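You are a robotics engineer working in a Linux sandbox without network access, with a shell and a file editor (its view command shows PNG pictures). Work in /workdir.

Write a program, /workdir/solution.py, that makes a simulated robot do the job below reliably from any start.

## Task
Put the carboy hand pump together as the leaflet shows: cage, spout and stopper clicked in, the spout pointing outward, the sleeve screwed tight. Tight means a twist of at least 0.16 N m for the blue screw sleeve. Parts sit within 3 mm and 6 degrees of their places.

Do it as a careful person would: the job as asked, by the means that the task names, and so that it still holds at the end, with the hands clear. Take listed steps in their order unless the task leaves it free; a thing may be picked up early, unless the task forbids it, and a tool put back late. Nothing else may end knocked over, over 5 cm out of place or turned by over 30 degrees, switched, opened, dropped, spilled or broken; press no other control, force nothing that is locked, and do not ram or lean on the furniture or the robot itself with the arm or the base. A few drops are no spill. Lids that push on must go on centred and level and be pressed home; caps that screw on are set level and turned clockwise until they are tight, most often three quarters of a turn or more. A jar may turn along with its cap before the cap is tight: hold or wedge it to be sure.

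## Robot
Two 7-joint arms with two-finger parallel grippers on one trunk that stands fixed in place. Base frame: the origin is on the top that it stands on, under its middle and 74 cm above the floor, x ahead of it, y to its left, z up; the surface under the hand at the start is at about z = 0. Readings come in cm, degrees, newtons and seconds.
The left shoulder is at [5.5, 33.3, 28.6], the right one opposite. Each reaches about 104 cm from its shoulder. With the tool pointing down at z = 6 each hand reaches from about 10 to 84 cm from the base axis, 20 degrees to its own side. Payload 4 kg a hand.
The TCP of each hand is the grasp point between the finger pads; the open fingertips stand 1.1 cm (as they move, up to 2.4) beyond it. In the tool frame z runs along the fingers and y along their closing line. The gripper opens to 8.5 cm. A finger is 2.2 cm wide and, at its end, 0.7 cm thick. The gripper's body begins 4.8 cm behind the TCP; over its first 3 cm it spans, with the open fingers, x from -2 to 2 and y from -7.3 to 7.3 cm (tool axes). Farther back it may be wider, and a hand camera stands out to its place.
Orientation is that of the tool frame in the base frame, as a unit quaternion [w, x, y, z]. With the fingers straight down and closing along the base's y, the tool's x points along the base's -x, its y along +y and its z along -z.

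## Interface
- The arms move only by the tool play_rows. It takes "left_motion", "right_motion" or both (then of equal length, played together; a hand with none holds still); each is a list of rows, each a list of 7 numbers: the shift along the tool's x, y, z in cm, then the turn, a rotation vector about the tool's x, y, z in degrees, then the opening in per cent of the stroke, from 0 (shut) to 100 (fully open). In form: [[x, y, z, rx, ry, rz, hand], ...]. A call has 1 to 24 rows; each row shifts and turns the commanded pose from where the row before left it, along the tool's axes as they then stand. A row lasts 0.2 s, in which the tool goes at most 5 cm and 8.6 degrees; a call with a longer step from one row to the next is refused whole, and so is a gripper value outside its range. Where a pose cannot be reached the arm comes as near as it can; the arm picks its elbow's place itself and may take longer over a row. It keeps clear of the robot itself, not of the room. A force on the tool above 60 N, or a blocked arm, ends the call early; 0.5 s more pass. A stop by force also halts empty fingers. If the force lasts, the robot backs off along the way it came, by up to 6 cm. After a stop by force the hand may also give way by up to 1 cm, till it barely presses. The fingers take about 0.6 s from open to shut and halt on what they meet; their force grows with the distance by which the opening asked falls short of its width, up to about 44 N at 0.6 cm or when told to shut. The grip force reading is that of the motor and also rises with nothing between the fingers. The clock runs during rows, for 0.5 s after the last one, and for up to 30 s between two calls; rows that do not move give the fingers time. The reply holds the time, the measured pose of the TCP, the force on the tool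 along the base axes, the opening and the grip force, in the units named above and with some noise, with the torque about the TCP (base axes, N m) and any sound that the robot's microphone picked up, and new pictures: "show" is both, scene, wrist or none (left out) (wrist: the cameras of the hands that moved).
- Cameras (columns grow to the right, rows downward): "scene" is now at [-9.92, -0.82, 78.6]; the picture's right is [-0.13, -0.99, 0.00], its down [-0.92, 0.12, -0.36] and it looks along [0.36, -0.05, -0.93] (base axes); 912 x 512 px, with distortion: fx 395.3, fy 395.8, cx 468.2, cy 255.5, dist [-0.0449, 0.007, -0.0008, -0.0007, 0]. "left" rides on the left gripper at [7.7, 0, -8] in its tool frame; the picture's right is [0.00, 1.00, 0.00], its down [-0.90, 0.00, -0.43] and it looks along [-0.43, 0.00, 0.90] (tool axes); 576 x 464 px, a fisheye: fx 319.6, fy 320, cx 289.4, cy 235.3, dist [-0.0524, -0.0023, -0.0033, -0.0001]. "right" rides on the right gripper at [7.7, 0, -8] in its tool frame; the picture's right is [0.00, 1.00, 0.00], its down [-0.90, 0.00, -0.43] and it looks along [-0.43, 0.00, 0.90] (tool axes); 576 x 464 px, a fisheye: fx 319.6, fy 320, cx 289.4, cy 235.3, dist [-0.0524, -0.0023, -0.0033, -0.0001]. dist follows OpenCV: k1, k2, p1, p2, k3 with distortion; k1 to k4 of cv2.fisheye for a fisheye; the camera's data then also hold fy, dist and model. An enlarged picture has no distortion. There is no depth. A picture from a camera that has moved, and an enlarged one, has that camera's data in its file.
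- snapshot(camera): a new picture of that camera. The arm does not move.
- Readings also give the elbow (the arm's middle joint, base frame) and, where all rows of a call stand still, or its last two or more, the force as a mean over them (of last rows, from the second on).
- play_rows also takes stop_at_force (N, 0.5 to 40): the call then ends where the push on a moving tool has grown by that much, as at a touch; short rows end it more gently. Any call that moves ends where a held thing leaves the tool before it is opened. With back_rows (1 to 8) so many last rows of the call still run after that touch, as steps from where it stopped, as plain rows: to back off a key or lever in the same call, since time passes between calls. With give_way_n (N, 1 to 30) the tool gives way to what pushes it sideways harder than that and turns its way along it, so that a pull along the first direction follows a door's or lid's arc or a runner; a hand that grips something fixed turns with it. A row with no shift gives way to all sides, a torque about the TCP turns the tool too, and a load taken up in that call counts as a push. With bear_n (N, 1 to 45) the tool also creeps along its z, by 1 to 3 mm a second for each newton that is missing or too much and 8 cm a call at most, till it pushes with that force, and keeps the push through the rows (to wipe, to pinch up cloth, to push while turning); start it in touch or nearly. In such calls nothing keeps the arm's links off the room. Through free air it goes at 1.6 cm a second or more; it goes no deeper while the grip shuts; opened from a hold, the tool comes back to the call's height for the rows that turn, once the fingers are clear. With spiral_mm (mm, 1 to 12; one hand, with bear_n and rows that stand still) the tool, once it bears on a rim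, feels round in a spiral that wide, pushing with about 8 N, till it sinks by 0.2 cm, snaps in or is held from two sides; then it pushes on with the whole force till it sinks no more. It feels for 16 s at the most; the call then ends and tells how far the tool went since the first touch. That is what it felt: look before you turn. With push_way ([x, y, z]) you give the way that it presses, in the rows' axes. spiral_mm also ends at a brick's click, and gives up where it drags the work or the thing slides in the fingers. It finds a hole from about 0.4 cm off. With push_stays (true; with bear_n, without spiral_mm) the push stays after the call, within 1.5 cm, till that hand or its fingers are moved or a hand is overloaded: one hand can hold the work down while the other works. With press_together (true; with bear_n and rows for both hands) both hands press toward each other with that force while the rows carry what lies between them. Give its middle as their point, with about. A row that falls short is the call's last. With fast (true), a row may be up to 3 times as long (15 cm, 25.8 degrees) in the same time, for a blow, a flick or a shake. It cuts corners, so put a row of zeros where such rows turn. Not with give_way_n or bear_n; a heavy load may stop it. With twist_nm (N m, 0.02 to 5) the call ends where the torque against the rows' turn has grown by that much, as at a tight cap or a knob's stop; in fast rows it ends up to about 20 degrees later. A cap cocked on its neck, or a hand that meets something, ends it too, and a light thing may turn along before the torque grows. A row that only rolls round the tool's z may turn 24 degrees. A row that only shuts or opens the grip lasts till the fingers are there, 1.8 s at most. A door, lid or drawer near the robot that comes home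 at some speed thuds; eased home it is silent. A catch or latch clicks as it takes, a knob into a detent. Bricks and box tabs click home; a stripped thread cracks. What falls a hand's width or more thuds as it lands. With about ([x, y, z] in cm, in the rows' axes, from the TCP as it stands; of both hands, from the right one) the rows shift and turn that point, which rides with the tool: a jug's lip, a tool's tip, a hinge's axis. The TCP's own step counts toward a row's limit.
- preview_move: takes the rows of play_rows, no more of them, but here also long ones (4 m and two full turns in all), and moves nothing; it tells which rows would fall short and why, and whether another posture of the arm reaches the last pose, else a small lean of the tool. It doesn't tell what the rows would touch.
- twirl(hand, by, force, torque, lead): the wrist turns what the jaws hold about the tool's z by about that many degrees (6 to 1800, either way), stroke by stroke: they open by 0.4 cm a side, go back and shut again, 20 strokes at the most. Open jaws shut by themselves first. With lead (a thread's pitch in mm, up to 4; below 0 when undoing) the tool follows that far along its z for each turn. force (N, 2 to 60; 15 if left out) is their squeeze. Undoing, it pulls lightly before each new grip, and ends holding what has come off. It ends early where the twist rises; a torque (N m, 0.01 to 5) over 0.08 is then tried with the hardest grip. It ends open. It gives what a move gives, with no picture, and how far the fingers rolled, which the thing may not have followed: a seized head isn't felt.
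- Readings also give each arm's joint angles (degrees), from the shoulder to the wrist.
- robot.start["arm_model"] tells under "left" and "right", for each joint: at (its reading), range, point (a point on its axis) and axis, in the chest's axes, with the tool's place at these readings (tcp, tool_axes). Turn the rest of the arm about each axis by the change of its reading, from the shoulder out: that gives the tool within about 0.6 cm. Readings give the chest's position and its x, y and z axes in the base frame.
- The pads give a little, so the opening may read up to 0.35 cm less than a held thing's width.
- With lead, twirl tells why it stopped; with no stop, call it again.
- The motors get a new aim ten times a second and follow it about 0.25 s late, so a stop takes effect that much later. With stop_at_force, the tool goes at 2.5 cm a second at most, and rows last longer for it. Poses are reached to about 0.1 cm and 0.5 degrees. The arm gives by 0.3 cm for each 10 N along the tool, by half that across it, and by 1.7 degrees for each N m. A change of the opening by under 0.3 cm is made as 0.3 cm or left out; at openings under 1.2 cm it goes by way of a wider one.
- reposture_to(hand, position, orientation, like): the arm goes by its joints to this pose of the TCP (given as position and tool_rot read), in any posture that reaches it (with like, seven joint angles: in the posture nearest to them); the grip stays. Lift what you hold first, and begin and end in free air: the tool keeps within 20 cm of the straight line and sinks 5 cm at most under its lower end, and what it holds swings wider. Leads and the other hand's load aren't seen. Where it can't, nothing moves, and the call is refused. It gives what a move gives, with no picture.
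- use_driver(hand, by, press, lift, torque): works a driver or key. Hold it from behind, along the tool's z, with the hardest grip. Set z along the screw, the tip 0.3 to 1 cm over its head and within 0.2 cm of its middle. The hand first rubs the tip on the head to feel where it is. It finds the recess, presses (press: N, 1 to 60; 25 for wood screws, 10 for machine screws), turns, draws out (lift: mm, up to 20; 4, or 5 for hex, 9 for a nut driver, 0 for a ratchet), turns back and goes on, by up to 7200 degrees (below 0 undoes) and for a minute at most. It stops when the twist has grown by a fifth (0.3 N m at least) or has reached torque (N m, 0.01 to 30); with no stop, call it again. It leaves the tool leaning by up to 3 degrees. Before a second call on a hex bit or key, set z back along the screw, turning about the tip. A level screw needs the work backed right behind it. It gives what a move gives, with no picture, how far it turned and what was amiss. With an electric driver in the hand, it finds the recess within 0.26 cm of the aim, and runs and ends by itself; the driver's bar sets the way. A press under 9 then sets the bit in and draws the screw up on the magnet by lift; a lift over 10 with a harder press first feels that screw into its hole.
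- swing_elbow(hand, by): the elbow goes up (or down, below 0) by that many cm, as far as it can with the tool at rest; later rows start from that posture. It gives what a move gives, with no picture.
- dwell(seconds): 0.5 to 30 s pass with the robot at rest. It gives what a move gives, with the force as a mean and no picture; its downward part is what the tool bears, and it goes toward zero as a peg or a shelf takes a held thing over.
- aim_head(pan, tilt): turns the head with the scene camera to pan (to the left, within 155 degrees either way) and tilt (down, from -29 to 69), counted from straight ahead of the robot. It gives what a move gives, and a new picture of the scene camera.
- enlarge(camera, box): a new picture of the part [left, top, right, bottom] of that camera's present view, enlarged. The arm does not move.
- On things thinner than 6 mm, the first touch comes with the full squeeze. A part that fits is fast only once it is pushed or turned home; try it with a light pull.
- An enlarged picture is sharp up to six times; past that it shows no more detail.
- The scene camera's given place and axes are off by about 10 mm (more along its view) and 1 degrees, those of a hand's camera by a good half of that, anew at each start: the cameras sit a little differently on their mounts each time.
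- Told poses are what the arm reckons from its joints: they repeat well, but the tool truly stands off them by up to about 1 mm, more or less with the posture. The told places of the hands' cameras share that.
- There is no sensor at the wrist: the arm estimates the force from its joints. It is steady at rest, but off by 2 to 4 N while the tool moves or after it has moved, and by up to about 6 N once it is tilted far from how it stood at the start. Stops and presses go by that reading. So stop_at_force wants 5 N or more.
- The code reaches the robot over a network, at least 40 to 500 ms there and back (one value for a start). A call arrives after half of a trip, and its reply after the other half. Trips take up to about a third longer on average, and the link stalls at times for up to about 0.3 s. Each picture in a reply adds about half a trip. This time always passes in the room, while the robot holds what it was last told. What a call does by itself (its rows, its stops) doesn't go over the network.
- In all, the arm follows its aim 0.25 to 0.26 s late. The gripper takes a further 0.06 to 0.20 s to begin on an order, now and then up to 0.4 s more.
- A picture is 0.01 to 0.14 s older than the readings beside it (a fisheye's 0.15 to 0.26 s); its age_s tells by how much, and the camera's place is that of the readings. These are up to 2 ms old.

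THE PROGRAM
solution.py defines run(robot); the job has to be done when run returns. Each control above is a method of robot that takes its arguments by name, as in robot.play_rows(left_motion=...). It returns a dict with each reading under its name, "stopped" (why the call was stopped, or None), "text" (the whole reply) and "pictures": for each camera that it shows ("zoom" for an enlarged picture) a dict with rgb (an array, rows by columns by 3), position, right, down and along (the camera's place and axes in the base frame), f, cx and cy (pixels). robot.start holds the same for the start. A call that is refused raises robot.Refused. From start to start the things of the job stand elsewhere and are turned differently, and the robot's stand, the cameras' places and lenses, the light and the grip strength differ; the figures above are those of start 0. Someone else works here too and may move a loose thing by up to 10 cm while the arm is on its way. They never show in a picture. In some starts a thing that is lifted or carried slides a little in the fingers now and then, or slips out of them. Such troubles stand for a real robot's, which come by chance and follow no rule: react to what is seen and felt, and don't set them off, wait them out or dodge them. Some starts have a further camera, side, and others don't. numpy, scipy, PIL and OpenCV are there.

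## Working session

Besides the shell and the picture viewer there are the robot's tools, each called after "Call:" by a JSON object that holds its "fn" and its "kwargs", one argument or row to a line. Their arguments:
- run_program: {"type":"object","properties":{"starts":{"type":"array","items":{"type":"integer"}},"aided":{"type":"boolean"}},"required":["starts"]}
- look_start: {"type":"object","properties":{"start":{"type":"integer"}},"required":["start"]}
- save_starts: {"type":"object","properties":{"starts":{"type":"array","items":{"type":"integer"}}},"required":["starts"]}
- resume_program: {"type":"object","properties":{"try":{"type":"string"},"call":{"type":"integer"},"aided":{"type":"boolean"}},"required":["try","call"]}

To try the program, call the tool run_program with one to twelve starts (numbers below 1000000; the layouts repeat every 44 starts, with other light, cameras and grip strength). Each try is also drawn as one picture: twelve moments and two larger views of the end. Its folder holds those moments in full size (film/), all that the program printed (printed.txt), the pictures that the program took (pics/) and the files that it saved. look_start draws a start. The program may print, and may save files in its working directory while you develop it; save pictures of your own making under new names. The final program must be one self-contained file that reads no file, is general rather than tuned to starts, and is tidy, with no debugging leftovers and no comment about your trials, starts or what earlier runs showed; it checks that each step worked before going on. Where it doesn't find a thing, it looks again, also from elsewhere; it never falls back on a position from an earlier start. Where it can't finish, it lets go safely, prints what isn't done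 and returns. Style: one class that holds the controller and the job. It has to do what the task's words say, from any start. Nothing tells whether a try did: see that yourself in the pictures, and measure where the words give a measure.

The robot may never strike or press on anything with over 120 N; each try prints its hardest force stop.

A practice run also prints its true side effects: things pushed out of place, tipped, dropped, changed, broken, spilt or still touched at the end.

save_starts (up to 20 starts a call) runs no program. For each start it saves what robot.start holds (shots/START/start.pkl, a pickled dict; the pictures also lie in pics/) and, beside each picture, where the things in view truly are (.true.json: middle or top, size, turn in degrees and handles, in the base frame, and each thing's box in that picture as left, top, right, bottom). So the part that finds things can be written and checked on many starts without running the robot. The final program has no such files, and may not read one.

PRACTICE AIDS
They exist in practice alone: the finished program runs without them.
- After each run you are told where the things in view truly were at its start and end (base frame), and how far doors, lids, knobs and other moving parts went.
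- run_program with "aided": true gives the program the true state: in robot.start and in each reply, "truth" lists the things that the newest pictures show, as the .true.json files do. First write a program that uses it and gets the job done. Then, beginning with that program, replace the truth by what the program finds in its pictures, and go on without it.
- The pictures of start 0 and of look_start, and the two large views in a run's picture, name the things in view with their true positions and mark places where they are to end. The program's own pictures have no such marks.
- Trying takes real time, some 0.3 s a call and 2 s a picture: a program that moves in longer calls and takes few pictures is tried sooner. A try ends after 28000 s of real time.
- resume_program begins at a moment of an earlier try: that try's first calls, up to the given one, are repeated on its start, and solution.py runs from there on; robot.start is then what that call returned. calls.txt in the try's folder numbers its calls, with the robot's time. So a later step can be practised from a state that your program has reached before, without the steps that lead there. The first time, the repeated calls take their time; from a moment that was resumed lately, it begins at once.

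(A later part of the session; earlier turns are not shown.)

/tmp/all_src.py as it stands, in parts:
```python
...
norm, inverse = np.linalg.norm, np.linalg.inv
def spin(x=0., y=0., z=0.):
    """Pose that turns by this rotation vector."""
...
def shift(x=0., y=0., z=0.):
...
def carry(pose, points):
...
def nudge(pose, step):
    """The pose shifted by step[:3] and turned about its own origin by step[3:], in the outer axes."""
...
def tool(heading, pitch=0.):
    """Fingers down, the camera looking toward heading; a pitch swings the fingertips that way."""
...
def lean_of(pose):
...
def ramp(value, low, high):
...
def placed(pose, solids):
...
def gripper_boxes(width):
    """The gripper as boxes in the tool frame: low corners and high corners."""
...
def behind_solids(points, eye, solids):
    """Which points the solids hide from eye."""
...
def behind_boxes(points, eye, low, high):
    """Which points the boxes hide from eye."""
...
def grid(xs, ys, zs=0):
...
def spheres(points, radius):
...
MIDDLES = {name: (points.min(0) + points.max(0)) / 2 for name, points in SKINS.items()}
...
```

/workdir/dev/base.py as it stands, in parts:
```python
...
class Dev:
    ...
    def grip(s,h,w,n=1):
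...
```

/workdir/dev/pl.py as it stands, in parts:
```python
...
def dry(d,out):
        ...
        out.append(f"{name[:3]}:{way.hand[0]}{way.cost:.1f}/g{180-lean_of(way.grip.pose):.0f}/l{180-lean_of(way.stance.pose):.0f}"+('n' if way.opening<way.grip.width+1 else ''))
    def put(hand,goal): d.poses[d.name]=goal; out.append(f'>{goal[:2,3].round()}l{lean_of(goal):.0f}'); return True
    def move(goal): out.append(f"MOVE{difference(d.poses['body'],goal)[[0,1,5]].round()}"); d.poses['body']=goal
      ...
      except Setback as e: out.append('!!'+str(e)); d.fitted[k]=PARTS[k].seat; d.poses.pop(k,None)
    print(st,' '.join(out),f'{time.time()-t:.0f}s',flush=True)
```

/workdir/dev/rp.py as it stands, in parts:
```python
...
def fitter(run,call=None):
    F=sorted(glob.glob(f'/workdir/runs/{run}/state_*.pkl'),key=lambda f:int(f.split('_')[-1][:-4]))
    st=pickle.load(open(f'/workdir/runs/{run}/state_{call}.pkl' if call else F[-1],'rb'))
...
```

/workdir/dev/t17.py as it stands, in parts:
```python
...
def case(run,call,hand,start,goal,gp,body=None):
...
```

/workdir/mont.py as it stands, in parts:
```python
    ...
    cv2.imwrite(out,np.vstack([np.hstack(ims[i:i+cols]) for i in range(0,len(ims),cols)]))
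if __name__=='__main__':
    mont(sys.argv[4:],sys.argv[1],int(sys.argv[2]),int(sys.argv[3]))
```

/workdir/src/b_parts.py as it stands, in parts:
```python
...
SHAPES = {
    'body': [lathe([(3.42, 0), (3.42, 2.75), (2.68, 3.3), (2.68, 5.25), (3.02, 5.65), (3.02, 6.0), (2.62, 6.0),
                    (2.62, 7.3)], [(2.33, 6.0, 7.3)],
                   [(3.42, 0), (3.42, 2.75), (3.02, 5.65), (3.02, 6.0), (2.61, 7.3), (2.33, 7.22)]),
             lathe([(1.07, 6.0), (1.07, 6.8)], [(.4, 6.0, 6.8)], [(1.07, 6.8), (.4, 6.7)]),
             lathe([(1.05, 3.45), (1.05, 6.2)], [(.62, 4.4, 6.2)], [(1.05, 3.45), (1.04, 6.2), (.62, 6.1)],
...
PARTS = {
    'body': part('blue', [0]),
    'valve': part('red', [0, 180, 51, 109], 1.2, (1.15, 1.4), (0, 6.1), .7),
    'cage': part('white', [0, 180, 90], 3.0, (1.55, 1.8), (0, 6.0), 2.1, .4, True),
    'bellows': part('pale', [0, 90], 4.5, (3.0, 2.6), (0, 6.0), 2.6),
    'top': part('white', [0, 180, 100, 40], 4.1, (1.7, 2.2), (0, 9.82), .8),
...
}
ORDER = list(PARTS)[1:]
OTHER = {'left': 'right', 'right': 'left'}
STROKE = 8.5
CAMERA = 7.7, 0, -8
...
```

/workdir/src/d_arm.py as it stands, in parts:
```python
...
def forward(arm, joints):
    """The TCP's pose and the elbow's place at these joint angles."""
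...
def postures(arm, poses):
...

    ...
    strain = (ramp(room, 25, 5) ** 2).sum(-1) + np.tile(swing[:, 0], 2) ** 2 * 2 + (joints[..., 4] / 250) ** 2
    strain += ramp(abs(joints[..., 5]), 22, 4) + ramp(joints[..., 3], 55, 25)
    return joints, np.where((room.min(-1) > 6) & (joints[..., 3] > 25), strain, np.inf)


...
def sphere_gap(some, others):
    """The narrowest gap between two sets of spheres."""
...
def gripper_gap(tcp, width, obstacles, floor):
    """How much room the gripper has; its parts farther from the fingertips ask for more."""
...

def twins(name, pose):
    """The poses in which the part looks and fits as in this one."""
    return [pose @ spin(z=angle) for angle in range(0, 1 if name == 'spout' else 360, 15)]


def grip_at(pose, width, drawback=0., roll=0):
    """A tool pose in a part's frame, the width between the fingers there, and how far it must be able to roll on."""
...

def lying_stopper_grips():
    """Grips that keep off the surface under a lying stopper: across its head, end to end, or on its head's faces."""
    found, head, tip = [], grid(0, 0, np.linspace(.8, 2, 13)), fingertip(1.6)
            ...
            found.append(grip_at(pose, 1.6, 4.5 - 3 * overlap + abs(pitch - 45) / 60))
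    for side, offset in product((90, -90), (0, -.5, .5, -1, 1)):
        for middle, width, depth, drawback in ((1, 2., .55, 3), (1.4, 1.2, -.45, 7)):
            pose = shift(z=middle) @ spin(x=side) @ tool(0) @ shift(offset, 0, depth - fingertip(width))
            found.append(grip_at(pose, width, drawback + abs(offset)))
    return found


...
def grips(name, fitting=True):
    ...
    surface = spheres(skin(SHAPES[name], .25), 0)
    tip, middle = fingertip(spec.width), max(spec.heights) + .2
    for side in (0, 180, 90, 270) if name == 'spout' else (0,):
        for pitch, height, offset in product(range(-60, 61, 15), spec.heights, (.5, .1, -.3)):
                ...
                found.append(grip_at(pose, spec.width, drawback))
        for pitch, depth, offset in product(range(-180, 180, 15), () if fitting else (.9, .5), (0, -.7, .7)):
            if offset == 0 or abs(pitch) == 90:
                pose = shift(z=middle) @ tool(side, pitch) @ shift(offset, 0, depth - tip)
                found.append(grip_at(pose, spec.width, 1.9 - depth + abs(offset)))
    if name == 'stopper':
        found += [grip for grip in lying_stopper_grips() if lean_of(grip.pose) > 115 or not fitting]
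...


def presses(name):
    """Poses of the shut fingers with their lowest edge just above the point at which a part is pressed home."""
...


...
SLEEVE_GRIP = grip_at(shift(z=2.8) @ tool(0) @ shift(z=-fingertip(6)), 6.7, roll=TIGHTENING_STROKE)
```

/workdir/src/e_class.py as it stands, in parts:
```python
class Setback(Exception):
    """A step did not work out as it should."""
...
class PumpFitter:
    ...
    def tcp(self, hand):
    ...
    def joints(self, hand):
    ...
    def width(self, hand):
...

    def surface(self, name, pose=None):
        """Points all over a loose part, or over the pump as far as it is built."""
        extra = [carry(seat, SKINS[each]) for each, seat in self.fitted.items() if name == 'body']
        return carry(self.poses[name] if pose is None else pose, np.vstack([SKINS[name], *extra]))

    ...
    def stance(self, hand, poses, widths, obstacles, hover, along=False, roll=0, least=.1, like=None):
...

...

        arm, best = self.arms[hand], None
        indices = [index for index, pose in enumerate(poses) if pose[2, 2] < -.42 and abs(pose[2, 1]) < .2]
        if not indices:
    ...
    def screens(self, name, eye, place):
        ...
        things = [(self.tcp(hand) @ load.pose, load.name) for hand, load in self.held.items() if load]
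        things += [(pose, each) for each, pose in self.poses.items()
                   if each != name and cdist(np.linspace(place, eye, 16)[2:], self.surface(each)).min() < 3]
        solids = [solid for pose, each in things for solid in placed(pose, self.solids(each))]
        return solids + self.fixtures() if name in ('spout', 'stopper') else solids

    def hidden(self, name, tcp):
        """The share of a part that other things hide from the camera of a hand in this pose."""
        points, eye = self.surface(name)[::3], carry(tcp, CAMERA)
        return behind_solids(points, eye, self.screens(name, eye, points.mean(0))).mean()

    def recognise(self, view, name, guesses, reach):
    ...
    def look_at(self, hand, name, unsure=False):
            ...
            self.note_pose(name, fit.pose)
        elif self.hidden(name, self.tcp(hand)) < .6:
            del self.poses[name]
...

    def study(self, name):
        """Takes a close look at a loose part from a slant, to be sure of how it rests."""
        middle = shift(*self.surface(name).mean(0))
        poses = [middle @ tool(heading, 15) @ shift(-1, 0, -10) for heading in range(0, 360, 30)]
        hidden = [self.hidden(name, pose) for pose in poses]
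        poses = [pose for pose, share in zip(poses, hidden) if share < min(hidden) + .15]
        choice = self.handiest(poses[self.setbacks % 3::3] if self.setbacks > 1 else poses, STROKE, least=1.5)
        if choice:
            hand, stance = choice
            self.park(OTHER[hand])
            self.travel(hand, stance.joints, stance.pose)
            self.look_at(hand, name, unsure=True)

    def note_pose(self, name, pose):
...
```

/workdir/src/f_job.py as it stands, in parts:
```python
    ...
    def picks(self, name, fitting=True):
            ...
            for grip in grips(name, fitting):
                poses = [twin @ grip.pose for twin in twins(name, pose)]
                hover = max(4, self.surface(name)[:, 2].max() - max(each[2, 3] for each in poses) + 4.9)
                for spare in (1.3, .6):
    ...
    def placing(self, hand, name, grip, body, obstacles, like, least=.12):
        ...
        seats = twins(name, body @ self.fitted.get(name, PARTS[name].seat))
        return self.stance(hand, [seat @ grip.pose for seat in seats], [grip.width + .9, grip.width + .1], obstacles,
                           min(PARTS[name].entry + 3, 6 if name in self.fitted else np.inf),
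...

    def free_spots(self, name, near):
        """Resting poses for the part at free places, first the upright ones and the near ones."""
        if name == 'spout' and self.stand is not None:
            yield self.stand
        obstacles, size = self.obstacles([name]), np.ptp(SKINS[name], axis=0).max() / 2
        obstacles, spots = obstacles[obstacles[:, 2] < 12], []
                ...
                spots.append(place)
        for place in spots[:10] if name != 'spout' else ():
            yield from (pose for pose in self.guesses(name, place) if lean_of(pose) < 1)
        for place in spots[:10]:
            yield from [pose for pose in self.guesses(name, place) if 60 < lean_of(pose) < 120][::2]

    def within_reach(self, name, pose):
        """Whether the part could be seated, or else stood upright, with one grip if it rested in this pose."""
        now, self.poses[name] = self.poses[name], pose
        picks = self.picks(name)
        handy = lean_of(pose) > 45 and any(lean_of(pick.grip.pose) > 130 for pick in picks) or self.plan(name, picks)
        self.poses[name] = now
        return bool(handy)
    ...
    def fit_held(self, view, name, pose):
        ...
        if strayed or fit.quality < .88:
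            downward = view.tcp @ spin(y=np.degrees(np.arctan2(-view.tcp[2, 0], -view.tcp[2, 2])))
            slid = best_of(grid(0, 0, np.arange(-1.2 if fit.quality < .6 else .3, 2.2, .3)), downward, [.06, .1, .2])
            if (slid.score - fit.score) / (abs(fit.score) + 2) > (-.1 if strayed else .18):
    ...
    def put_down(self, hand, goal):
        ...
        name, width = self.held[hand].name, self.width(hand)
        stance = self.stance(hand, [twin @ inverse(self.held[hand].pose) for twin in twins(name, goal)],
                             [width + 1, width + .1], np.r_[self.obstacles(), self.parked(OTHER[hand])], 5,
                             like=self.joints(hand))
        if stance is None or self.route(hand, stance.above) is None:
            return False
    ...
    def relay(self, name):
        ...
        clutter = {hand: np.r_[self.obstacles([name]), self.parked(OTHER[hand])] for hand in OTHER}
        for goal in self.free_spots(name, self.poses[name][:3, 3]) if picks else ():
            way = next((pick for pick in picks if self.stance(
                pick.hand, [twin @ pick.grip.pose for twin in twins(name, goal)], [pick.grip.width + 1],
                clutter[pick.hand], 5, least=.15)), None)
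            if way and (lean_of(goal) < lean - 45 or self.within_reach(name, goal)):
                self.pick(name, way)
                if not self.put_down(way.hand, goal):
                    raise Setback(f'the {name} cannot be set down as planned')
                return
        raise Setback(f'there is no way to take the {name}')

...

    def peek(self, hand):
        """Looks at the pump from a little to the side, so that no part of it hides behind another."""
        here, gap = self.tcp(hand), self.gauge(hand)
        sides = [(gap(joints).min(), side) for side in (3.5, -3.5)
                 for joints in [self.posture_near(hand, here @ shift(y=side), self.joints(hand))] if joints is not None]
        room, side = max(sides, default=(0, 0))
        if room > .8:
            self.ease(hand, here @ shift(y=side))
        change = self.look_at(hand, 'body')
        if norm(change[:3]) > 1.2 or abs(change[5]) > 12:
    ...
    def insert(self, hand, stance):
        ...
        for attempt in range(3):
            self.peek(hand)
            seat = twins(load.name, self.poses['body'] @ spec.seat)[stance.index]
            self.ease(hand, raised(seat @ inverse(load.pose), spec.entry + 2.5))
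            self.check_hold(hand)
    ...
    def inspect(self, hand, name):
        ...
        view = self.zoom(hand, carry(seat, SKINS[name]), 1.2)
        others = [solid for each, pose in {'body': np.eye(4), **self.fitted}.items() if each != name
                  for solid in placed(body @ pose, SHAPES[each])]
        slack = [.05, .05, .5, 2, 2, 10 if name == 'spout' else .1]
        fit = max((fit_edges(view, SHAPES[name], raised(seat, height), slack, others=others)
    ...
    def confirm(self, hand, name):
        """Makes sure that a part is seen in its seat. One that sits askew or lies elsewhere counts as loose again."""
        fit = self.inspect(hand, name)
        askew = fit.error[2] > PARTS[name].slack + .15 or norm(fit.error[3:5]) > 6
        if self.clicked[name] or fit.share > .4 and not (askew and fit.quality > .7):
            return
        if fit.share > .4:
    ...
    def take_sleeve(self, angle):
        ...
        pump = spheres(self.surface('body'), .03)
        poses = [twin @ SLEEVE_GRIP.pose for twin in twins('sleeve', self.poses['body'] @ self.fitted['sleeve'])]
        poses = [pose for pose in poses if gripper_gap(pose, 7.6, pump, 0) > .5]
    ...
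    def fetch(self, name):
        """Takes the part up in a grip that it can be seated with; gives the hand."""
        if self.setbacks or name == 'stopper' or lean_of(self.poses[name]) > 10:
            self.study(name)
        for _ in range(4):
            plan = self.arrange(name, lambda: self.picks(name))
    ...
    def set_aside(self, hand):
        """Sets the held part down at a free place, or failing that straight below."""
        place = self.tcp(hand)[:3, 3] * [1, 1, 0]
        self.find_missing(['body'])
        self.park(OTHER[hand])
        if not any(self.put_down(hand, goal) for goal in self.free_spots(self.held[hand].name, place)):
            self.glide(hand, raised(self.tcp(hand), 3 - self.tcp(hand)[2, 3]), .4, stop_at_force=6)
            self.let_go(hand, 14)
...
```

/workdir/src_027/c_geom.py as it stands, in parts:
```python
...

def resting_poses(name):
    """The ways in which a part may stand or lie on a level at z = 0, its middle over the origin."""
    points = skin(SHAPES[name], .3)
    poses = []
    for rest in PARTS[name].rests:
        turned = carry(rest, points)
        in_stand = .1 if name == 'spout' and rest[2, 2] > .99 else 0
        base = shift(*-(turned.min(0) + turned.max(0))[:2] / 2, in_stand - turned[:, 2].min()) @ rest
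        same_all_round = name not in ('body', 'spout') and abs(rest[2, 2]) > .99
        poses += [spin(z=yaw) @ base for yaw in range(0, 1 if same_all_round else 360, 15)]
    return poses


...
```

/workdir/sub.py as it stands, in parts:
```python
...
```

```bash
cd /workdir/dev && grep -c "def explore" ../src/d_arm.py; W=200 ../lg 027_start0 482 530 'held#|see#' | head -20; cat > t19b.py <<'E'
from t17 import *
s=case('027_start0',482,'right',[1,38,0,114,-1,58,-1],[127,55,18,97,43,65,-144],[2.23,0,2.24])
g=np.array([127,55,18,97,43,65,-144.]); T,e=forward(s.arms['right'],g); print(T,e,s.arms['right'].limits,s.rest)
gap=s.gauge('right')
for sh in np.linspace(0,1,21):
    j=g+(s.joints('right')-g)*sh; print(sh.round(2),forward(s.arms['right'],j)[0][:3,3],gap(j))
E
python3 t19b.py | cut -c1-200
```

```text
1
[482] STEP stopper
[482] route right [33.66 -31.85 11.03] [2 25 0 120 -1 50 -1] 2 0.1s
[486] PLAN stopper 73 ('right', 'cost 3.8 pitch 15', ([0.52, 0. , 3.64]), ([0., 0., 45.]), 5) 24.0s
[486] route right [27.99 -32.87 36.] [0 -13 0 108 0 85 50] 2 0.0s
[489] route left [18.5 11.61 16.69] [60 4 0 132 0 43 -105] 2 0.0s
[499] glide left off [0.02 0.09 -0.02] F [0. 0.7 -1.2] w 5.99
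[502] MOVED [-0.02 -0.03 -0. 0.01 0. -0.15]
[502] PLAN stopper 73 ('right', 'cost 2.5 pitch 15', ([0.52, 0. , 3.64]), None, 5) 1.9s
[502] PICK stopper right open 2.9 pitch 15 lean 15
[502] route left [28. 32.87 36.01] [0 -13 0 108 0 85 50] 2 0.1s
[506] route right [31.75 -32.13 7.88] [-35 29 -31 131 4 33 123] 2 0.1s
[514] route right [14.67 7.14 12.56] [55 25 -34 122 43 30 -62] 2 0.1s
[520] route left [25.38 18.36 16.12] [7 17 0 128 -28 57 -32] 2 0.0s
027_start0 [3.   5.33 3.79] [0.39 3.04 1.45]
0 (array([  1.,  38.,  -0., 114.,  -1.,  58.,  -1.]), array([3.  , 5.33, 3.8 ]))
1 (array([  1.,  37.,   0., 114.,  -1.,  60.,  -1.]), array([3.  , 5.33, 4.8 ]))
2 (array([  1.,  35.,   0., 113.,  -1.,  61.,  -1.]), array([3.  , 5.33, 5.8 ]))
4 (array([  1.,  33.,  -0., 113.,  -1.,  64.,  -1.]), array([3.  , 5.33, 7.26]))
6 (array([  1.,  31.,  -0., 112.,  -1.,  68.,  -1.]), array([3.  , 5.33, 8.36]))
8 (array([  1.,  28.,  -0., 110.,  -1.,  71.,  -1.]), array([3.  , 5.33, 9.74]))
14 (array([  1.,  22.,   0., 106.,  -1.,  82.,  -2.]), array([ 3.  ,  5.33, 14.74]))
22 (array([ 1., 17., -0., 98., -1., 96., -2.]), array([ 3.  ,  5.33, 25.8 ]))
0 (array([ 127.,   56.,   18.,   97.,   43.,   65., -144.]), array([0.37, 3.25, 1.55]))
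1 (array([ 127.,   54.,   19.,   97.,   42.,   66., -143.]), array([0.46, 3.24, 1.63]))
2 (array([ 128.,   53.,   19.,   97.,   42.,   66., -142.]), array([0.34, 3.3 , 1.64]))
4 (array([ 128.,   51.,   19.,   97.,   42.,   68., -140.]), array([0.47, 3.27, 1.95]))
6 (array([ 128.,   49.,   20.,   96.,   42.,   69., -138.]), array([0.42, 3.31, 2.82]))
8 (array([ 129.,   47.,   21.,   96.,   42.,   71., -136.]), array([0.38, 3.37, 3.78]))
14 (array([ 130.,   41.,   23.,   94.,   41.,   76., -130.]), array([0.41, 2.84, 8.4 ]))
22 (array([ 132.,   34.,   25.,   89.,   42.,   84., -121.]), array([ 0.54,  2.17, 11.8 ]))
None
[[ 0.51  0.01  0.86 10.95]
 [ 0.   -1.    0.01 11.94]
 [ 0.86 -0.01 -0.51  9.99]
 [ 0.    0.    0.    1.  ]] [-14.37  -5.04  52.59] [[-175.  175.]
 [-126.  126.]
 [-175.  175.]
 [   2.  145.]
 [-175.  175.]
 [-117.  117.]
 [-175.  175.]] {'left': array([  0.  , -12.78,   0.  , 107.7 ,   0.  ,  85.09,  49.99]), 'right': array([ -0.  , -12.79,  -0.  , 107.71,  -0.  ,  85.08,  50.  ])}
0.0 [10.95 11.94  9.99] [0.39 3.04 1.45]
0.05 [14.88  9.93  9.38] [-0.68  0.24 -0.11]
0.1 [18.39  7.63  8.82] [-1.31 -3.26  0.83]
0.15 [21.49  5.1   8.31] [-2.21 -6.91  4.65]
0.2 [24.16  2.41  7.85] [-2.08 -9.59  4.82]
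0.25 [26.42 -0.39  7.44] [-1.16 -7.37  4.37]
0.3 [28.29 -3.22  7.08] [ 0.02 -3.94  3.98]
0.35 [29.78 -6.05  6.77] [ 1.81 -0.43  3.06]
0.4 [30.94 -8.83  6.51] [2.23 3.04 2.33]
0.45 [ 31.78 -11.52   6.31] [2.21 5.33 3.22]
0.5 [ 32.36 -14.1    6.15] [0.74 5.33 3.  ]
0.55 [ 32.7  -16.53   6.05] [-0.73  5.33  2.84]
0.6 [ 32.86 -18.82   6.  ] [-1.77  5.33  2.58]
0.65 [ 32.85 -20.94   5.99] [-2.34  5.33  1.54]
0.7 [ 32.74 -22.91   6.04] [-2.65  4.64  1.17]
0.75 [ 32.53 -24.72   6.13] [-1.3   3.76  1.48]
0.8 [ 32.28 -26.38   6.26] [-1.24  3.25  1.78]
0.85 [ 31.99 -27.93   6.44] [-0.15  3.16  2.09]
0.9 [ 31.7  -29.36   6.66] [2.5  4.84 2.77]
0.95 [ 31.42 -30.7    6.92] [3.   5.33 3.51]
1.0 [ 31.16 -31.97   7.22] [3.   5.33 3.79]
```

```bash
cd /workdir && cat > e1.py <<'E'
from sub import sub
sub('src/d_arm.py','''    strain += ramp(abs(joints[..., 5]), 22, 4) + ramp(joints[..., 3], 55, 25)
    return joints, np.where((room.min(-1) > 6) & (joints[..., 3] > 25), strain, np.inf)
''','''    inward = -span[..., 1] / arm.shoulder[1]
    strain += ramp(abs(joints[..., 5]), 22, 4) + ramp(joints[..., 3], 55, 25) + ramp(inward, 1.1, 2)
    round_trunk = (inward > .65) & (span[..., 0] < 2)
    return joints, np.where((room.min(-1) > 6) & (joints[..., 3] > 25) & ~round_trunk, strain, np.inf)
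''')
# peek and confirm
sub('src/f_job.py','''    def peek(self, hand):
        """Looks at the pump from a little to the side, so that no part of it hides behind another."""
        here, gap = self.tcp(hand), self.gauge(hand)
        sides = [(gap(joints).min(), side) for side in (3.5, -3.5)
                 for joints in [self.posture_near(hand, here @ shift(y=side), self.joints(hand))] if joints is not None]
        room, side = max(sides, default=(0, 0))
        if room > .8:
            self.ease(hand, here @ shift(y=side))
''','''    def peek(self, hand, name='body'):
        """Looks at the pump from a little to the side, from where this part of it shows well."""
        gap, options = self.gauge(hand), []
        for offset in grid([0] if self.held[hand] else [0, 2.5], [3.5, -3.5]):
            pose = self.tcp(hand) @ shift(*offset)
            joints = self.posture_near(hand, pose, self.joints(hand))
            room = 0 if joints is None else gap(joints).min()
            if room > .8:
                hidden = 0 if self.held[hand] else self.hidden(name, pose, self.width(hand))
                options.append(Record(pose=pose, cost=hidden - room / 20))
        if options:
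            self.ease(hand, min(options, key=lambda option: option.cost).pose)
''')
sub('src/f_job.py','''        self.peek(hand)
        body = self.poses['body']
''','''        self.peek(hand, name)
        body = self.poses['body']
''')
sub('src/f_job.py','''        fit = self.inspect(hand, name)
        askew =''','''        fit = self.inspect(hand, name)
        if fit.share <= .4 and not self.clicked[name]:
            fit = self.inspect(self.face(name) or hand, name)
        askew =''')
sub('src/e_class.py','''    def hidden(self, name, tcp):
        """The share of a part that other things hide from the camera of a hand in this pose."""
        points, eye = self.surface(name)[::3], carry(tcp, CAMERA)
        return behind_solids(points, eye, self.screens(name, eye, points.mean(0))).mean()
''','''    def hidden(self, name, tcp, width):
        """The share of a part that other things or the fingers hide from the camera of a hand in this pose."""
        points, eye, (low, high) = self.surface(name)[::3], carry(tcp, CAMERA), gripper_boxes(width)
        return np.mean(behind_solids(points, eye, self.screens(name, eye, points.mean(0)))
                       | behind_boxes(carry(inverse(tcp), points), CAMERA, low[:8], high[:8]))
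''')
sub('src/e_class.py',"self.hidden(name, self.tcp(hand)) < .6","self.hidden(name, self.tcp(hand), self.width(hand)) < .6")
sub('src/e_class.py','''        things += [(pose, each) for each, pose in self.poses.items()
                   if each != name and cdist(np.linspace(place, eye, 16)[2:], self.surface(each)).min() < 3]
        solids = [solid for pose, each in things for solid in placed(pose, self.solids(each))]
''','''        things += [(self.pose_of(each), each) for each in [*self.poses, *(self.fitted if name != 'body' else ())]
                   if each != name and cdist(np.linspace(place, eye, 16)[1:], self.surface(each)).min() < 3]
        solids = [solid for pose, each in things for solid in placed(pose, SHAPES[each])]
''')
sub('src/e_class.py','''    def study(self, name):
        """Takes a close look at a loose part from a slant, to be sure of how it rests."""
        middle = shift(*self.surface(name).mean(0))
        poses = [middle @ tool(heading, 15) @ shift(-1, 0, -10) for heading in range(0, 360, 30)]
        hidden = [self.hidden(name, pose) for pose in poses]
        poses = [pose for pose, share in zip(poses, hidden) if share < min(hidden) + .15]
        choice = self.handiest(poses[self.setbacks % 3::3] if self.setbacks > 1 else poses, STROKE, least=1.5)
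        if choice:
            hand, stance = choice
            self.park(OTHER[hand])
            self.travel(hand, stance.joints, stance.pose)
            self.look_at(hand, name, unsure=True)
''','''    def face(self, name):
        """Takes a hand to where it has a close and clear view of a part; gives that hand, if one gets there."""
        middle = shift(*self.surface(name).mean(0))
        poses = [middle @ tool(heading, 15) @ shift(-1, 0, -10) for heading in range(0, 360, 30)]
        hidden = [self.hidden(name, pose, STROKE) for pose in poses]
        poses = [pose for pose, share in zip(poses, hidden) if share < min(hidden) + .15]
        for some in poses[self.setbacks % 3::3] if self.setbacks > 1 else [], poses:
            choice = self.handiest(some, STROKE, least=1.5)
            if choice:
                hand, stance = choice
                self.park(OTHER[hand])
                self.travel(hand, stance.joints, stance.pose)
                self.set_jaws(hand, STROKE)
                return hand
        return None
''')
sub('src/e_class.py','''    def surface(self, name, pose=None):
        """Points all over a loose part, or over the pump as far as it is built."""
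''','''    def pose_of(self, name):
        return self.poses[name] if name in self.poses else self.poses['body'] @ self.fitted[name]

    def surface(self, name, pose=None):
        """Points all over a part; for the body, over the pump as far as it is built."""
''')
sub('src/e_class.py',"carry(self.poses[name] if pose is None else pose,","carry(self.pose_of(name) if pose is None else pose,")
sub('src/f_job.py','''        if self.setbacks or name == 'stopper' or lean_of(self.poses[name]) > 10:
            self.study(name)
''','''        hand = (self.setbacks or name == 'stopper' or lean_of(self.poses[name]) > 10) and self.face(name)
        if hand:
            self.look_at(hand, name, unsure=True)
''')
sub('src/f_job.py','''        others = [solid for each, pose in {'body': np.eye(4), **self.fitted}.items() if each != name
                  for solid in placed(body @ pose, SHAPES[each])]
''','''        others = self.screens(name, view.eye[:3, 3], carry(seat, MIDDLES[name]))
''')
E
python3 e1.py; grep -n "study" src/*.py dev/dbg.py
```

```text
(no output)
```

```bash
cd /workdir && cat > e1.py <<'E'
from sub import sub
sub('src/e_class.py','''        things += [(self.pose_of(each), each) for each in [*self.poses, *(self.fitted if name != 'body' else ())]
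                   if each != name and cdist(np.linspace(place, eye, 16)[1:], self.surface(each)).min() < 3]
''','''        near = {each for each in self.poses if cdist(np.linspace(place, eye, 16)[1:], self.surface(each)).min() < 3}
        near = near - {name} | ({*self.fitted} - {name} if 'body' in near - {name} else set())
        things += [(self.pose_of(each), each) for each in near]
''')
sub('src/e_class.py','''        near = {each for each in self.poses if cdist(np.linspace(place, eye, 16)[1:], self.surface(each)).min() < 3}
        near = near - {name} | ({*self.fitted} - {name} if 'body' in near - {name} else set())
        things += [(self.pose_of(each), each) for each in near]
''','''        near = [each for each in self.poses
                if each != name and cdist(np.linspace(place, eye, 16)[1:], self.surface(each)).min() < 3]
        near += [each for each in self.fitted if each != name and 'body' in near]
        things += [(self.pose_of(each), each) for each in near]
''')
E
python3 e1.py; cd dev; cat > t22.py <<'E'
# relay chains offline: every part in every rest pose
from rp import *
import time
from multiprocessing import Pool
def job(a):
    run,name,rest,seed=a
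    F=sorted(glob.glob(f'/workdir/runs/{run}/state_*.pkl'),key=lambda f:int(f.split('_')[-1][:-4]))
    for f in F:
        st=pickle.load(open(f,'rb'))
        if len(st['fitted'])==ORDER.index(name): break
    s=fitter(run,int(f.split('_')[-1][:-4])); rng=np.random.default_rng(seed); t=time.time()
    s.poses.setdefault(name,np.eye(4))
    O=s.obstacles([name]); O=O[O[:,2]<8]
    while True:
        p=np.r_[rng.uniform(20,40),rng.uniform(-38,28),0]
        G=[g for g in s.guesses(name,p) if abs(lean_of(g)-rest)<1]; P=spin()@G[rng.integers(len(G))]
        P=nudge(P,np.r_[0,0,0,0,0,rng.uniform(-7,7)])
        if sphere_gap(spheres(s.surface(name,P),0),O)>float(os.environ.get('GAP',1.5)) and s.on_table(p): break
    s.poses[name]=P; chain=[f'{lean_of(P):.0f}@{p[:2].round()}']
    s.pick=lambda n,way: chain.append(f'({way.hand[0]} p{180-lean_of(way.grip.pose):.0f} l{180-lean_of(way.stance.pose):.0f} w{way.grip.width})')
    def put(h,goal): s.poses[name]=goal; chain.append(f'{lean_of(goal):.0f}'); return True
    s.put_down=put; ok=False
    try:
        for _ in range(int(os.environ.get('N',4))):
            pl=s.plan(name,s.picks(name))
            if pl: s.pick(name,pl.option); ok=True; break
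            s.relay(name)
    except Setback as e: chain.append(str(e))
    print('ok  ' if ok else 'FAIL',name,' '.join(chain),f'{time.time()-t:.0f}s',flush=True)
if __name__=='__main__':
    J=[]
    for spec in sys.argv[2:]:
        name,*rests=spec.split(':')
        for r in rests:
            for k in range(int(sys.argv[1])): J.append((['027_start0','027_start3','027_start18','027_start5'][k%4],name,int(r),k))
    Pool(2).map(job,J,1)
E
timeout 550 python3 t22.py 3 valve:51:109:180 cage:90:180 bellows:90 top:180:100:40 sleeve:180:90
```

```text
FAIL valve 51@[ 33. -20.] there is no way to take the valve 0s
FAIL valve 51@[32. 10.] there is no way to take the valve 0s
ok   valve 51@[28. -2.] (l p15 l36 w1.2) 1s
FAIL valve 109@[ 33. -20.] there is no way to take the valve 0s
FAIL valve 109@[28. -2.] there is no way to take the valve 0s
FAIL valve 109@[32. 10.] there is no way to take the valve 0s
FAIL valve 180@[ 33. -20.] there is no way to take the valve 0s
FAIL valve 180@[ 37. -11.] there is no way to take the valve 0s
FAIL valve 180@[ 24. -34.] there is no way to take the valve 0s
ok   cage 90@[35. -2.] (l p60 l30 w3.0) 0 (l p0 l0 w3.0) 3s
FAIL cage 90@[32. 10.] there is no way to take the cage 1s
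FAIL cage 180@[ 33. -20.] there is no way to take the cage 3s
FAIL cage 180@[ 37. -11.] there is no way to take the cage 3s
FAIL cage 180@[ 24. -34.] there is no way to take the cage 1s
ok   bellows 90@[28. 28.] (r p45 l45 w4.5) 0s
ok   cage 90@[ 31. -16.] (l p90 l0 w3.0) 90 (r p30 l60 w3.0) 12s
ok   bellows 90@[30. 21.] (r p45 l45 w4.5) 1s
FAIL top 180@[20. 16.] there is no way to take the top 1s
FAIL bellows 90@[ 31. -16.] there is no way to take the bellows 1s
FAIL top 180@[27. 14.] there is no way to take the top 0s
ok   top 100@[35. -2.] (l p60 l40 w4.1) 0s
FAIL top 180@[ 25. -18.] there is no way to take the top 1s
ok   top 100@[ 25. -18.] (r p60 l40 w4.1) 0s
FAIL top 100@[ 31. -16.] there is no way to take the top 1s
ok   top 40@[35. -2.] (l p0 l40 w4.1) 0s
ok   top 40@[ 25. -18.] (r p0 l40 w4.1) 1s
ok   top 40@[34. -2.] (r p15 l26 w4.1) 1s
ok   sleeve 180@[27. 14.] (l p120 l60 w6.0) 90 (l p45 l45 w6.0) 2s
ok   sleeve 180@[32. 10.] (l p150 l30 w6.0) 90 (r p30 l60 w6.0) 3s
ok   sleeve 90@[28. 28.] (r p45 l45 w6.0) 0s
ok   sleeve 90@[32. 13.] (r p60 l30 w6.0) 0s
ok   sleeve 90@[ 25. -18.] (r p60 l30 w6.0) 1s
ok   sleeve 180@[ 25. -18.] (l p135 l45 w6.0) 90 (r p90 l0 w6.0) 90 (l p60 l30 w6.0) 3s
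```

```bash
cd /workdir && cat > e1.py <<'E'
from sub import sub
sub('src/b_parts.py','''ORDER = list(PARTS)[1:]
''','''WAISTS = {'valve': {1.2: (1.5, 1.8), 1.88: (.87,)}, 'cage': {3.0: (1.3, .6, 2)}, 'bellows': {4.5: (2.3, 1.2, 3.4)},
          'top': {4.1: (2, 2.7), 4.92: (1,), 2.98: (.3,)}, 'sleeve': {6.0: (2.5, 1.2, 3.8)}, 'spout': {1.2: (4.6, 3.4)},
          'stopper': {1.6: (1.5, 1.15)}}
ORDER = list(PARTS)[1:]
''')
sub('src/d_arm.py','''def twins(name, pose):
    """The poses in which the part looks and fits as in this one."""
    return [pose @ spin(z=angle) for angle in range(0, 1 if name == 'spout' else 360, 15)]
''','''TURNS = np.array([spin(z=angle) for angle in range(0, 360, 15)])


def twins(name, pose):
    """The poses in which the part looks and fits as in this one."""
    return pose @ TURNS[:1 if name == 'spout' else None]


def downward(pose):
    """Whether the tool points down enough, with its fingers side by side."""
    return pose[2, 2] < -.42 and abs(pose[2, 1]) < .2
''')
sub('src/e_class.py',"if pose[2, 2] < -.42 and abs(pose[2, 1]) < .2]","if downward(pose)]")
sub('src/f_job.py',"            downward = view.tcp @ spin","            plumb = view.tcp @ spin")
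sub('src/f_job.py',"2.2, .3)), downward,","2.2, .3)), plumb,")
sub('src/d_arm.py','''    """Grips that keep off the surface under a lying stopper: across its head, end to end, or on its head's faces."""''','''    """Grips that keep off the surface under a lying stopper: across its head, or on its head's faces."""''')
sub('src/d_arm.py','''    for side, offset in product((90, -90), (0, -.5, .5, -1, 1)):
        for middle, width, depth, drawback in ((1, 2., .55, 3), (1.4, 1.2, -.45, 7)):
            pose = shift(z=middle) @ spin(x=side) @ tool(0) @ shift(offset, 0, depth - fingertip(width))
            found.append(grip_at(pose, width, drawback + abs(offset)))
    return found
''','''    return found + lengthwise_grips(1.4, 1.2, -.45, 7)
''')
sub('src/d_arm.py','''def lying_stopper_grips():''','''def lengthwise_grips(middle, width, depth, drawback):
    """Grips that close along a part's axis, the fingertips reaching this far beyond it."""
    return [grip_at(shift(z=middle) @ spin(x=side) @ tool(0) @ shift(offset, 0, depth - fingertip(width)), width,
                    drawback + abs(offset)) for side, offset in product((90, -90), (0, -.5, .5, -1, 1))]


def lying_stopper_grips():''')
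sub('src/d_arm.py','''    tip, middle = fingertip(spec.width), max(spec.heights) + .2
''','''    tip, (_, radius, length) = fingertip(spec.width), SKINS[name].max(0)
''')
sub('src/d_arm.py','''        for pitch, depth, offset in product(range(-180, 180, 15), () if fitting else (.9, .5), (0, -.7, .7)):
            if offset == 0 or abs(pitch) == 90:
                pose = shift(z=middle) @ tool(side, pitch) @ shift(offset, 0, depth - tip)
                found.append(grip_at(pose, spec.width, 1.9 - depth + abs(offset)))
''','''        for width, heights in () if fitting else WAISTS[name].items():
            for pitch, height, (offset, depth) in product(range(-180, 180, 15), heights,
                                                          ((0, .9), (0, .45), (-.6, .45), (.6, .45))):
                pose = shift(z=height) @ tool(side, pitch) @ shift(offset, 0, depth - fingertip(width))
                drawback = 1.9 - depth + abs(offset) + abs(height - heights[0]) / 3 + (width != spec.width) / 2
                found.append(grip_at(pose, width, drawback))
    if not fitting and name != 'spout':
        found += lengthwise_grips(length / 2, length, min(.55, 2.3 - radius), 3)
''')
sub('src/d_arm.py','''def presses(name):''','''def landings(name):
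    """Poses over the origin in which a part may be let go: at rest, the most upright first, or tipping into a rest."""
    rests = sorted(PARTS[name].rests, key=lean_of)
    if name == 'spout':
        return [grounded(name, rest) for rest in rests]
    return [grounded(name, rest @ spin(y=tilt)) for rest in rests
            for tilt in ((0, 12, 25) if 0 < lean_of(rest) < 170 else (0,))]


def can_land(name, landing, grip):
    """Whether a hand with this grip could set the part down so on a bare table."""
    return any(downward(pose) and gripper_gap(pose, grip.width + 1, np.zeros((0, 4)), 0) > .05
               for pose in twins(name, landing)[::6] @ grip.pose)


def presses(name):''')
sub('src/c_geom.py','''def resting_poses(name):
    """The ways in which a part may stand or lie on a level at z = 0, its middle over the origin."""
    points = skin(SHAPES[name], .3)
    poses = []
    for rest in PARTS[name].rests:
        turned = carry(rest, points)
        in_stand = .1 if name == 'spout' and rest[2, 2] > .99 else 0
        base = shift(*-(turned.min(0) + turned.max(0))[:2] / 2, in_stand - turned[:, 2].min()) @ rest
        same_all_round = name not in ('body', 'spout') and abs(rest[2, 2]) > .99
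        poses += [spin(z=yaw) @ base for yaw in range(0, 1 if same_all_round else 360, 15)]
    return poses
''','''def grounded(name, turn):
    """The pose of a part turned like this on a level at z = 0, its middle over the origin."""
    points = carry(turn, SKINS[name])
    in_stand = .1 if name == 'spout' and turn[2, 2] > .99 else 0
    return shift(*-(points.min(0) + points.max(0))[:2] / 2, in_stand - points[:, 2].min()) @ turn


def resting_poses(name):
    """The ways in which a part may stand or lie over the origin."""
    poses = []
    for rest in PARTS[name].rests:
        same_all_round = name not in ('body', 'spout') and abs(rest[2, 2]) > .99
        poses += [spin(z=yaw) @ grounded(name, rest) for yaw in range(0, 1 if same_all_round else 360, 15)]
    return poses
''')
sub('src/f_job.py','''    def free_spots(self, name, near):
        """Resting poses for the part at free places, first the upright ones and the near ones."""
        if name == 'spout' and self.stand is not None:
            yield self.stand
''','''    def free_spots(self, name, landing, near):
        """This landing of the part at free places, the near ones first."""
        if name == 'spout' and lean_of(landing) < 1:
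            return [] if self.stand is None else [self.stand]
''')
sub('src/f_job.py','''        for place in spots[:10] if name != 'spout' else ():
            yield from (pose for pose in self.guesses(name, place) if lean_of(pose) < 1)
        for place in spots[:10]:
            yield from [pose for pose in self.guesses(name, place) if 60 < lean_of(pose) < 120][::2]
''','''        return [shift(*place[:2], self.floor(shift(*place))) @ turn @ landing
                for place in spots[:8] for turn in TURNS[:1 if abs(landing[2, 2]) > .99 else None:2]]
''')
sub('src/f_job.py','''        for goal in self.free_spots(name, self.poses[name][:3, 3]) if picks else ():
            way = next((pick for pick in picks if self.stance(
                pick.hand, [twin @ pick.grip.pose for twin in twins(name, goal)], [pick.grip.width + 1],
                clutter[pick.hand], 5, least=.15)), None)
            if way and (lean_of(goal) < lean - 45 or self.within_reach(name, goal)):
                self.pick(name, way)
                if not self.put_down(way.hand, goal):
                    raise Setback(f'the {name} cannot be set down as planned')
                return
''','''        for landing in landings(name):
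            ways = [pick for pick in picks if can_land(name, landing, pick.grip)][:12]
            for goal in self.free_spots(name, landing, self.poses[name][:3, 3]) if ways else ():
                way = next((pick for pick in ways if self.stance(pick.hand, twins(name, goal) @ pick.grip.pose,
                                                                 [pick.grip.width + 1], clutter[pick.hand], 5)), None)
                if way and (lean_of(goal) < lean - 30 or lean > 170 or self.within_reach(name, goal)):
                    self.pick(name, way)
                    if not self.put_down(way.hand, goal):
                        raise Setback(f'the {name} cannot be set down as planned')
                    return
''')
sub('src/f_job.py','''        """Whether the part could be seated, or else stood upright, with one grip if it rested in this pose."""
        now, self.poses[name] = self.poses[name], pose
        picks = self.picks(name)
        handy = lean_of(pose) > 45 and any(lean_of(pick.grip.pose) > 130 for pick in picks) or self.plan(name, picks)
''','''        """Whether one grip would turn the part further upright, or else seat it, if it rested in this pose."""
        now, self.poses[name] = self.poses[name], pose
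        better = [landing for landing in landings(name) if lean_of(landing) < lean_of(now) - 30]
        handy = (better and any(can_land(name, landing, pick.grip) for pick in self.picks(name, False)
                                for landing in better) or self.plan(name, self.picks(name)))
''')
sub('src/f_job.py','''        place = self.tcp(hand)[:3, 3] * [1, 1, 0]
''','''        load, place = self.held[hand], self.tcp(hand)[:3, 3] * [1, 1, 0]
''')
sub('src/f_job.py','''        if not any(self.put_down(hand, goal) for goal in self.free_spots(self.held[hand].name, place)):
''','''        if not any(self.put_down(hand, goal) for landing in landings(load.name)
                   if can_land(load.name, landing, grip_at(inverse(load.pose), load.width))
                   for goal in self.free_spots(load.name, landing, place)):
''')
sub('src/f_job.py','''        stance = self.stance(hand, [twin @ inverse(self.held[hand].pose) for twin in twins(name, goal)],
                             [width + 1, width + .1], np.r_[self.obstacles(), self.parked(OTHER[hand])], 5,
                             like=self.joints(hand))
''','''        stance = self.stance(hand, twins(name, goal) @ inverse(self.held[hand].pose), [width + 1, width + .1],
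                             np.r_[self.obstacles(), self.parked(OTHER[hand])], 5, least=-.05, like=self.joints(hand))
''')
sub('src/f_job.py',"poses = [twin @ grip.pose for twin in twins(name, pose)]","poses = twins(name, pose) @ grip.pose")
sub('src/f_job.py',"max(each[2, 3] for each in poses) + 4.9)","poses[:, 2, 3].max() + 4.9)")
sub('src/f_job.py',"[seat @ grip.pose for seat in seats], [grip","seats @ grip.pose, [grip")
sub('src/f_job.py',"poses = [twin @ SLEEVE_GRIP.pose for twin in twins('sleeve', self.poses['body'] @ self.fitted['sleeve'])]","poses = twins('sleeve', self.pose_of('sleeve')) @ SLEEVE_GRIP.pose")
E
python3 e1.py; cd dev; timeout 570 python3 t22.py 3 valve:51:109:180 cage:90:180 bellows:90 top:180:100:40 sleeve:180:90 spout:90 | sort -k2
```

```text
ok   bellows 90@[ 31. -16.] (r p90 l15 w4.6) 90 (r p45 l45 w4.5) 23s
ok   bellows 90@[28. 28.] (r p45 l45 w4.5) 0s
ok   bellows 90@[30. 21.] (r p45 l45 w4.5) 1s
ok   cage 180@[ 24. -34.] (r p150 l30 w3.0) 90 (r p60 l30 w3.0) 90 (r p30 l60 w3.0) 9s
ok   cage 180@[ 33. -20.] (r p150 l30 w3.0) 90 (r p105 l15 w3.0) 90 (r p30 l60 w3.0) 24s
ok   cage 180@[ 37. -11.] (r p165 l15 w3.0) 102 (l p105 l3 w3.0) 90 (r p30 l60 w3.0) 24s
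ok   cage 90@[ 31. -16.] (r p90 l0 w2.6) 90 (r p30 l60 w3.0) 87s
ok   cage 90@[32. 10.] (l p90 l15 w2.6) 90 (l p60 l30 w3.0) 0 (l p0 l0 w3.0) 15s
ok   cage 90@[35. -2.] (l p60 l30 w3.0) 0 (l p0 l0 w3.0) 5s
ok   sleeve 180@[ 25. -18.] (l p120 l60 w6.0) 90 (r p105 l15 w6.0) 90 (r p45 l45 w6.0) 9s
ok   sleeve 180@[27. 14.] (r p120 l60 w6.0) 90 (l p45 l45 w6.0) 4s
ok   sleeve 180@[32. 10.] (l p150 l30 w6.0) 90 (l p30 l60 w6.0) 7s
ok   sleeve 90@[ 25. -18.] (r p60 l30 w6.0) 0s
ok   sleeve 90@[28. 28.] (r p45 l45 w6.0) 0s
ok   sleeve 90@[32. 13.] (r p60 l30 w6.0) 0s
ok   spout 90@[ 22. -37.] (r p60 l30 w1.2) 0 (r p15 l15 w1.2) 6s
ok   spout 90@[32. 13.] (l p90 l0 w1.2) 90 (r p60 l30 w1.2) 0 (r p15 l15 w1.2) 11s
ok   top 100@[ 25. -18.] (r p60 l40 w4.1) 0s
ok   top 100@[ 31. -16.] (r p90 l10 w3.7) 100 (r p90 l10 w4.1) 40 (r p15 l26 w4.1) 7s
ok   top 100@[35. -2.] (l p60 l40 w4.1) 0s
ok   top 180@[ 25. -18.] (l p135 l45 w4.92) 100 (l p90 l10 w4.92) 40 (l p30 l13 w4.1) 5s
ok   top 180@[20. 16.] (l p135 l45 w4.92) 100 (l p90 l10 w4.92) 40 (l p15 l26 w4.1) 7s
ok   top 180@[27. 14.] (r p120 l60 w4.92) 100 (l p60 l40 w4.1) 1s
ok   top 40@[ 25. -18.] (r p0 l40 w4.1) 1s
ok   top 40@[34. -2.] (r p15 l26 w4.1) 1s
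ok   top 40@[35. -2.] (l p0 l40 w4.1) 0s
ok   valve 109@[ 33. -20.] (r p105 l4 w1.88) 51 (r p75 l24 w1.2) 51 (r p60 l9 w1.88) 0 (r p15 l15 w1.2) 6s
ok   valve 109@[28. -2.] (l p60 l49 w1.88) 51 (l p15 l36 w1.2) 2s
ok   valve 180@[ 37. -11.] (l p165 l15 w1.88) 109 (l p105 l4 w1.88) 51 (l p45 l6 w1.2) 6s
ok   valve 51@[ 33. -20.] (r p45 l6 w1.88) 0 (r p15 l15 w1.2) 3s
ok   valve 51@[28. -2.] (l p15 l36 w1.2) 1s
FAIL spout 90@[28. 28.] (l p105 l15 w1.2) 90 (l p105 l15 w1.2) 90 (l p105 l15 w1.2) 90 (l p105 l15 w1.2) 90 30s
FAIL valve 109@[32. 10.] there is no way to take the valve 1s
FAIL valve 180@[ 24. -34.] (r p165 l15 w1.88) 109 (r p165 l56 w1.88) 109 (l p75 l34 w1.88) 109 (r p90 l19 w1.88) 63 6s
FAIL valve 180@[ 33. -20.] (r p165 l15 w1.88) 109 (r p120 l11 w1.88) 76 (r p90 l14 w1.2) 51 (r p60 l9 w1.88) 0 8s
FAIL valve 51@[32. 10.] there is no way to take the valve 1s
```

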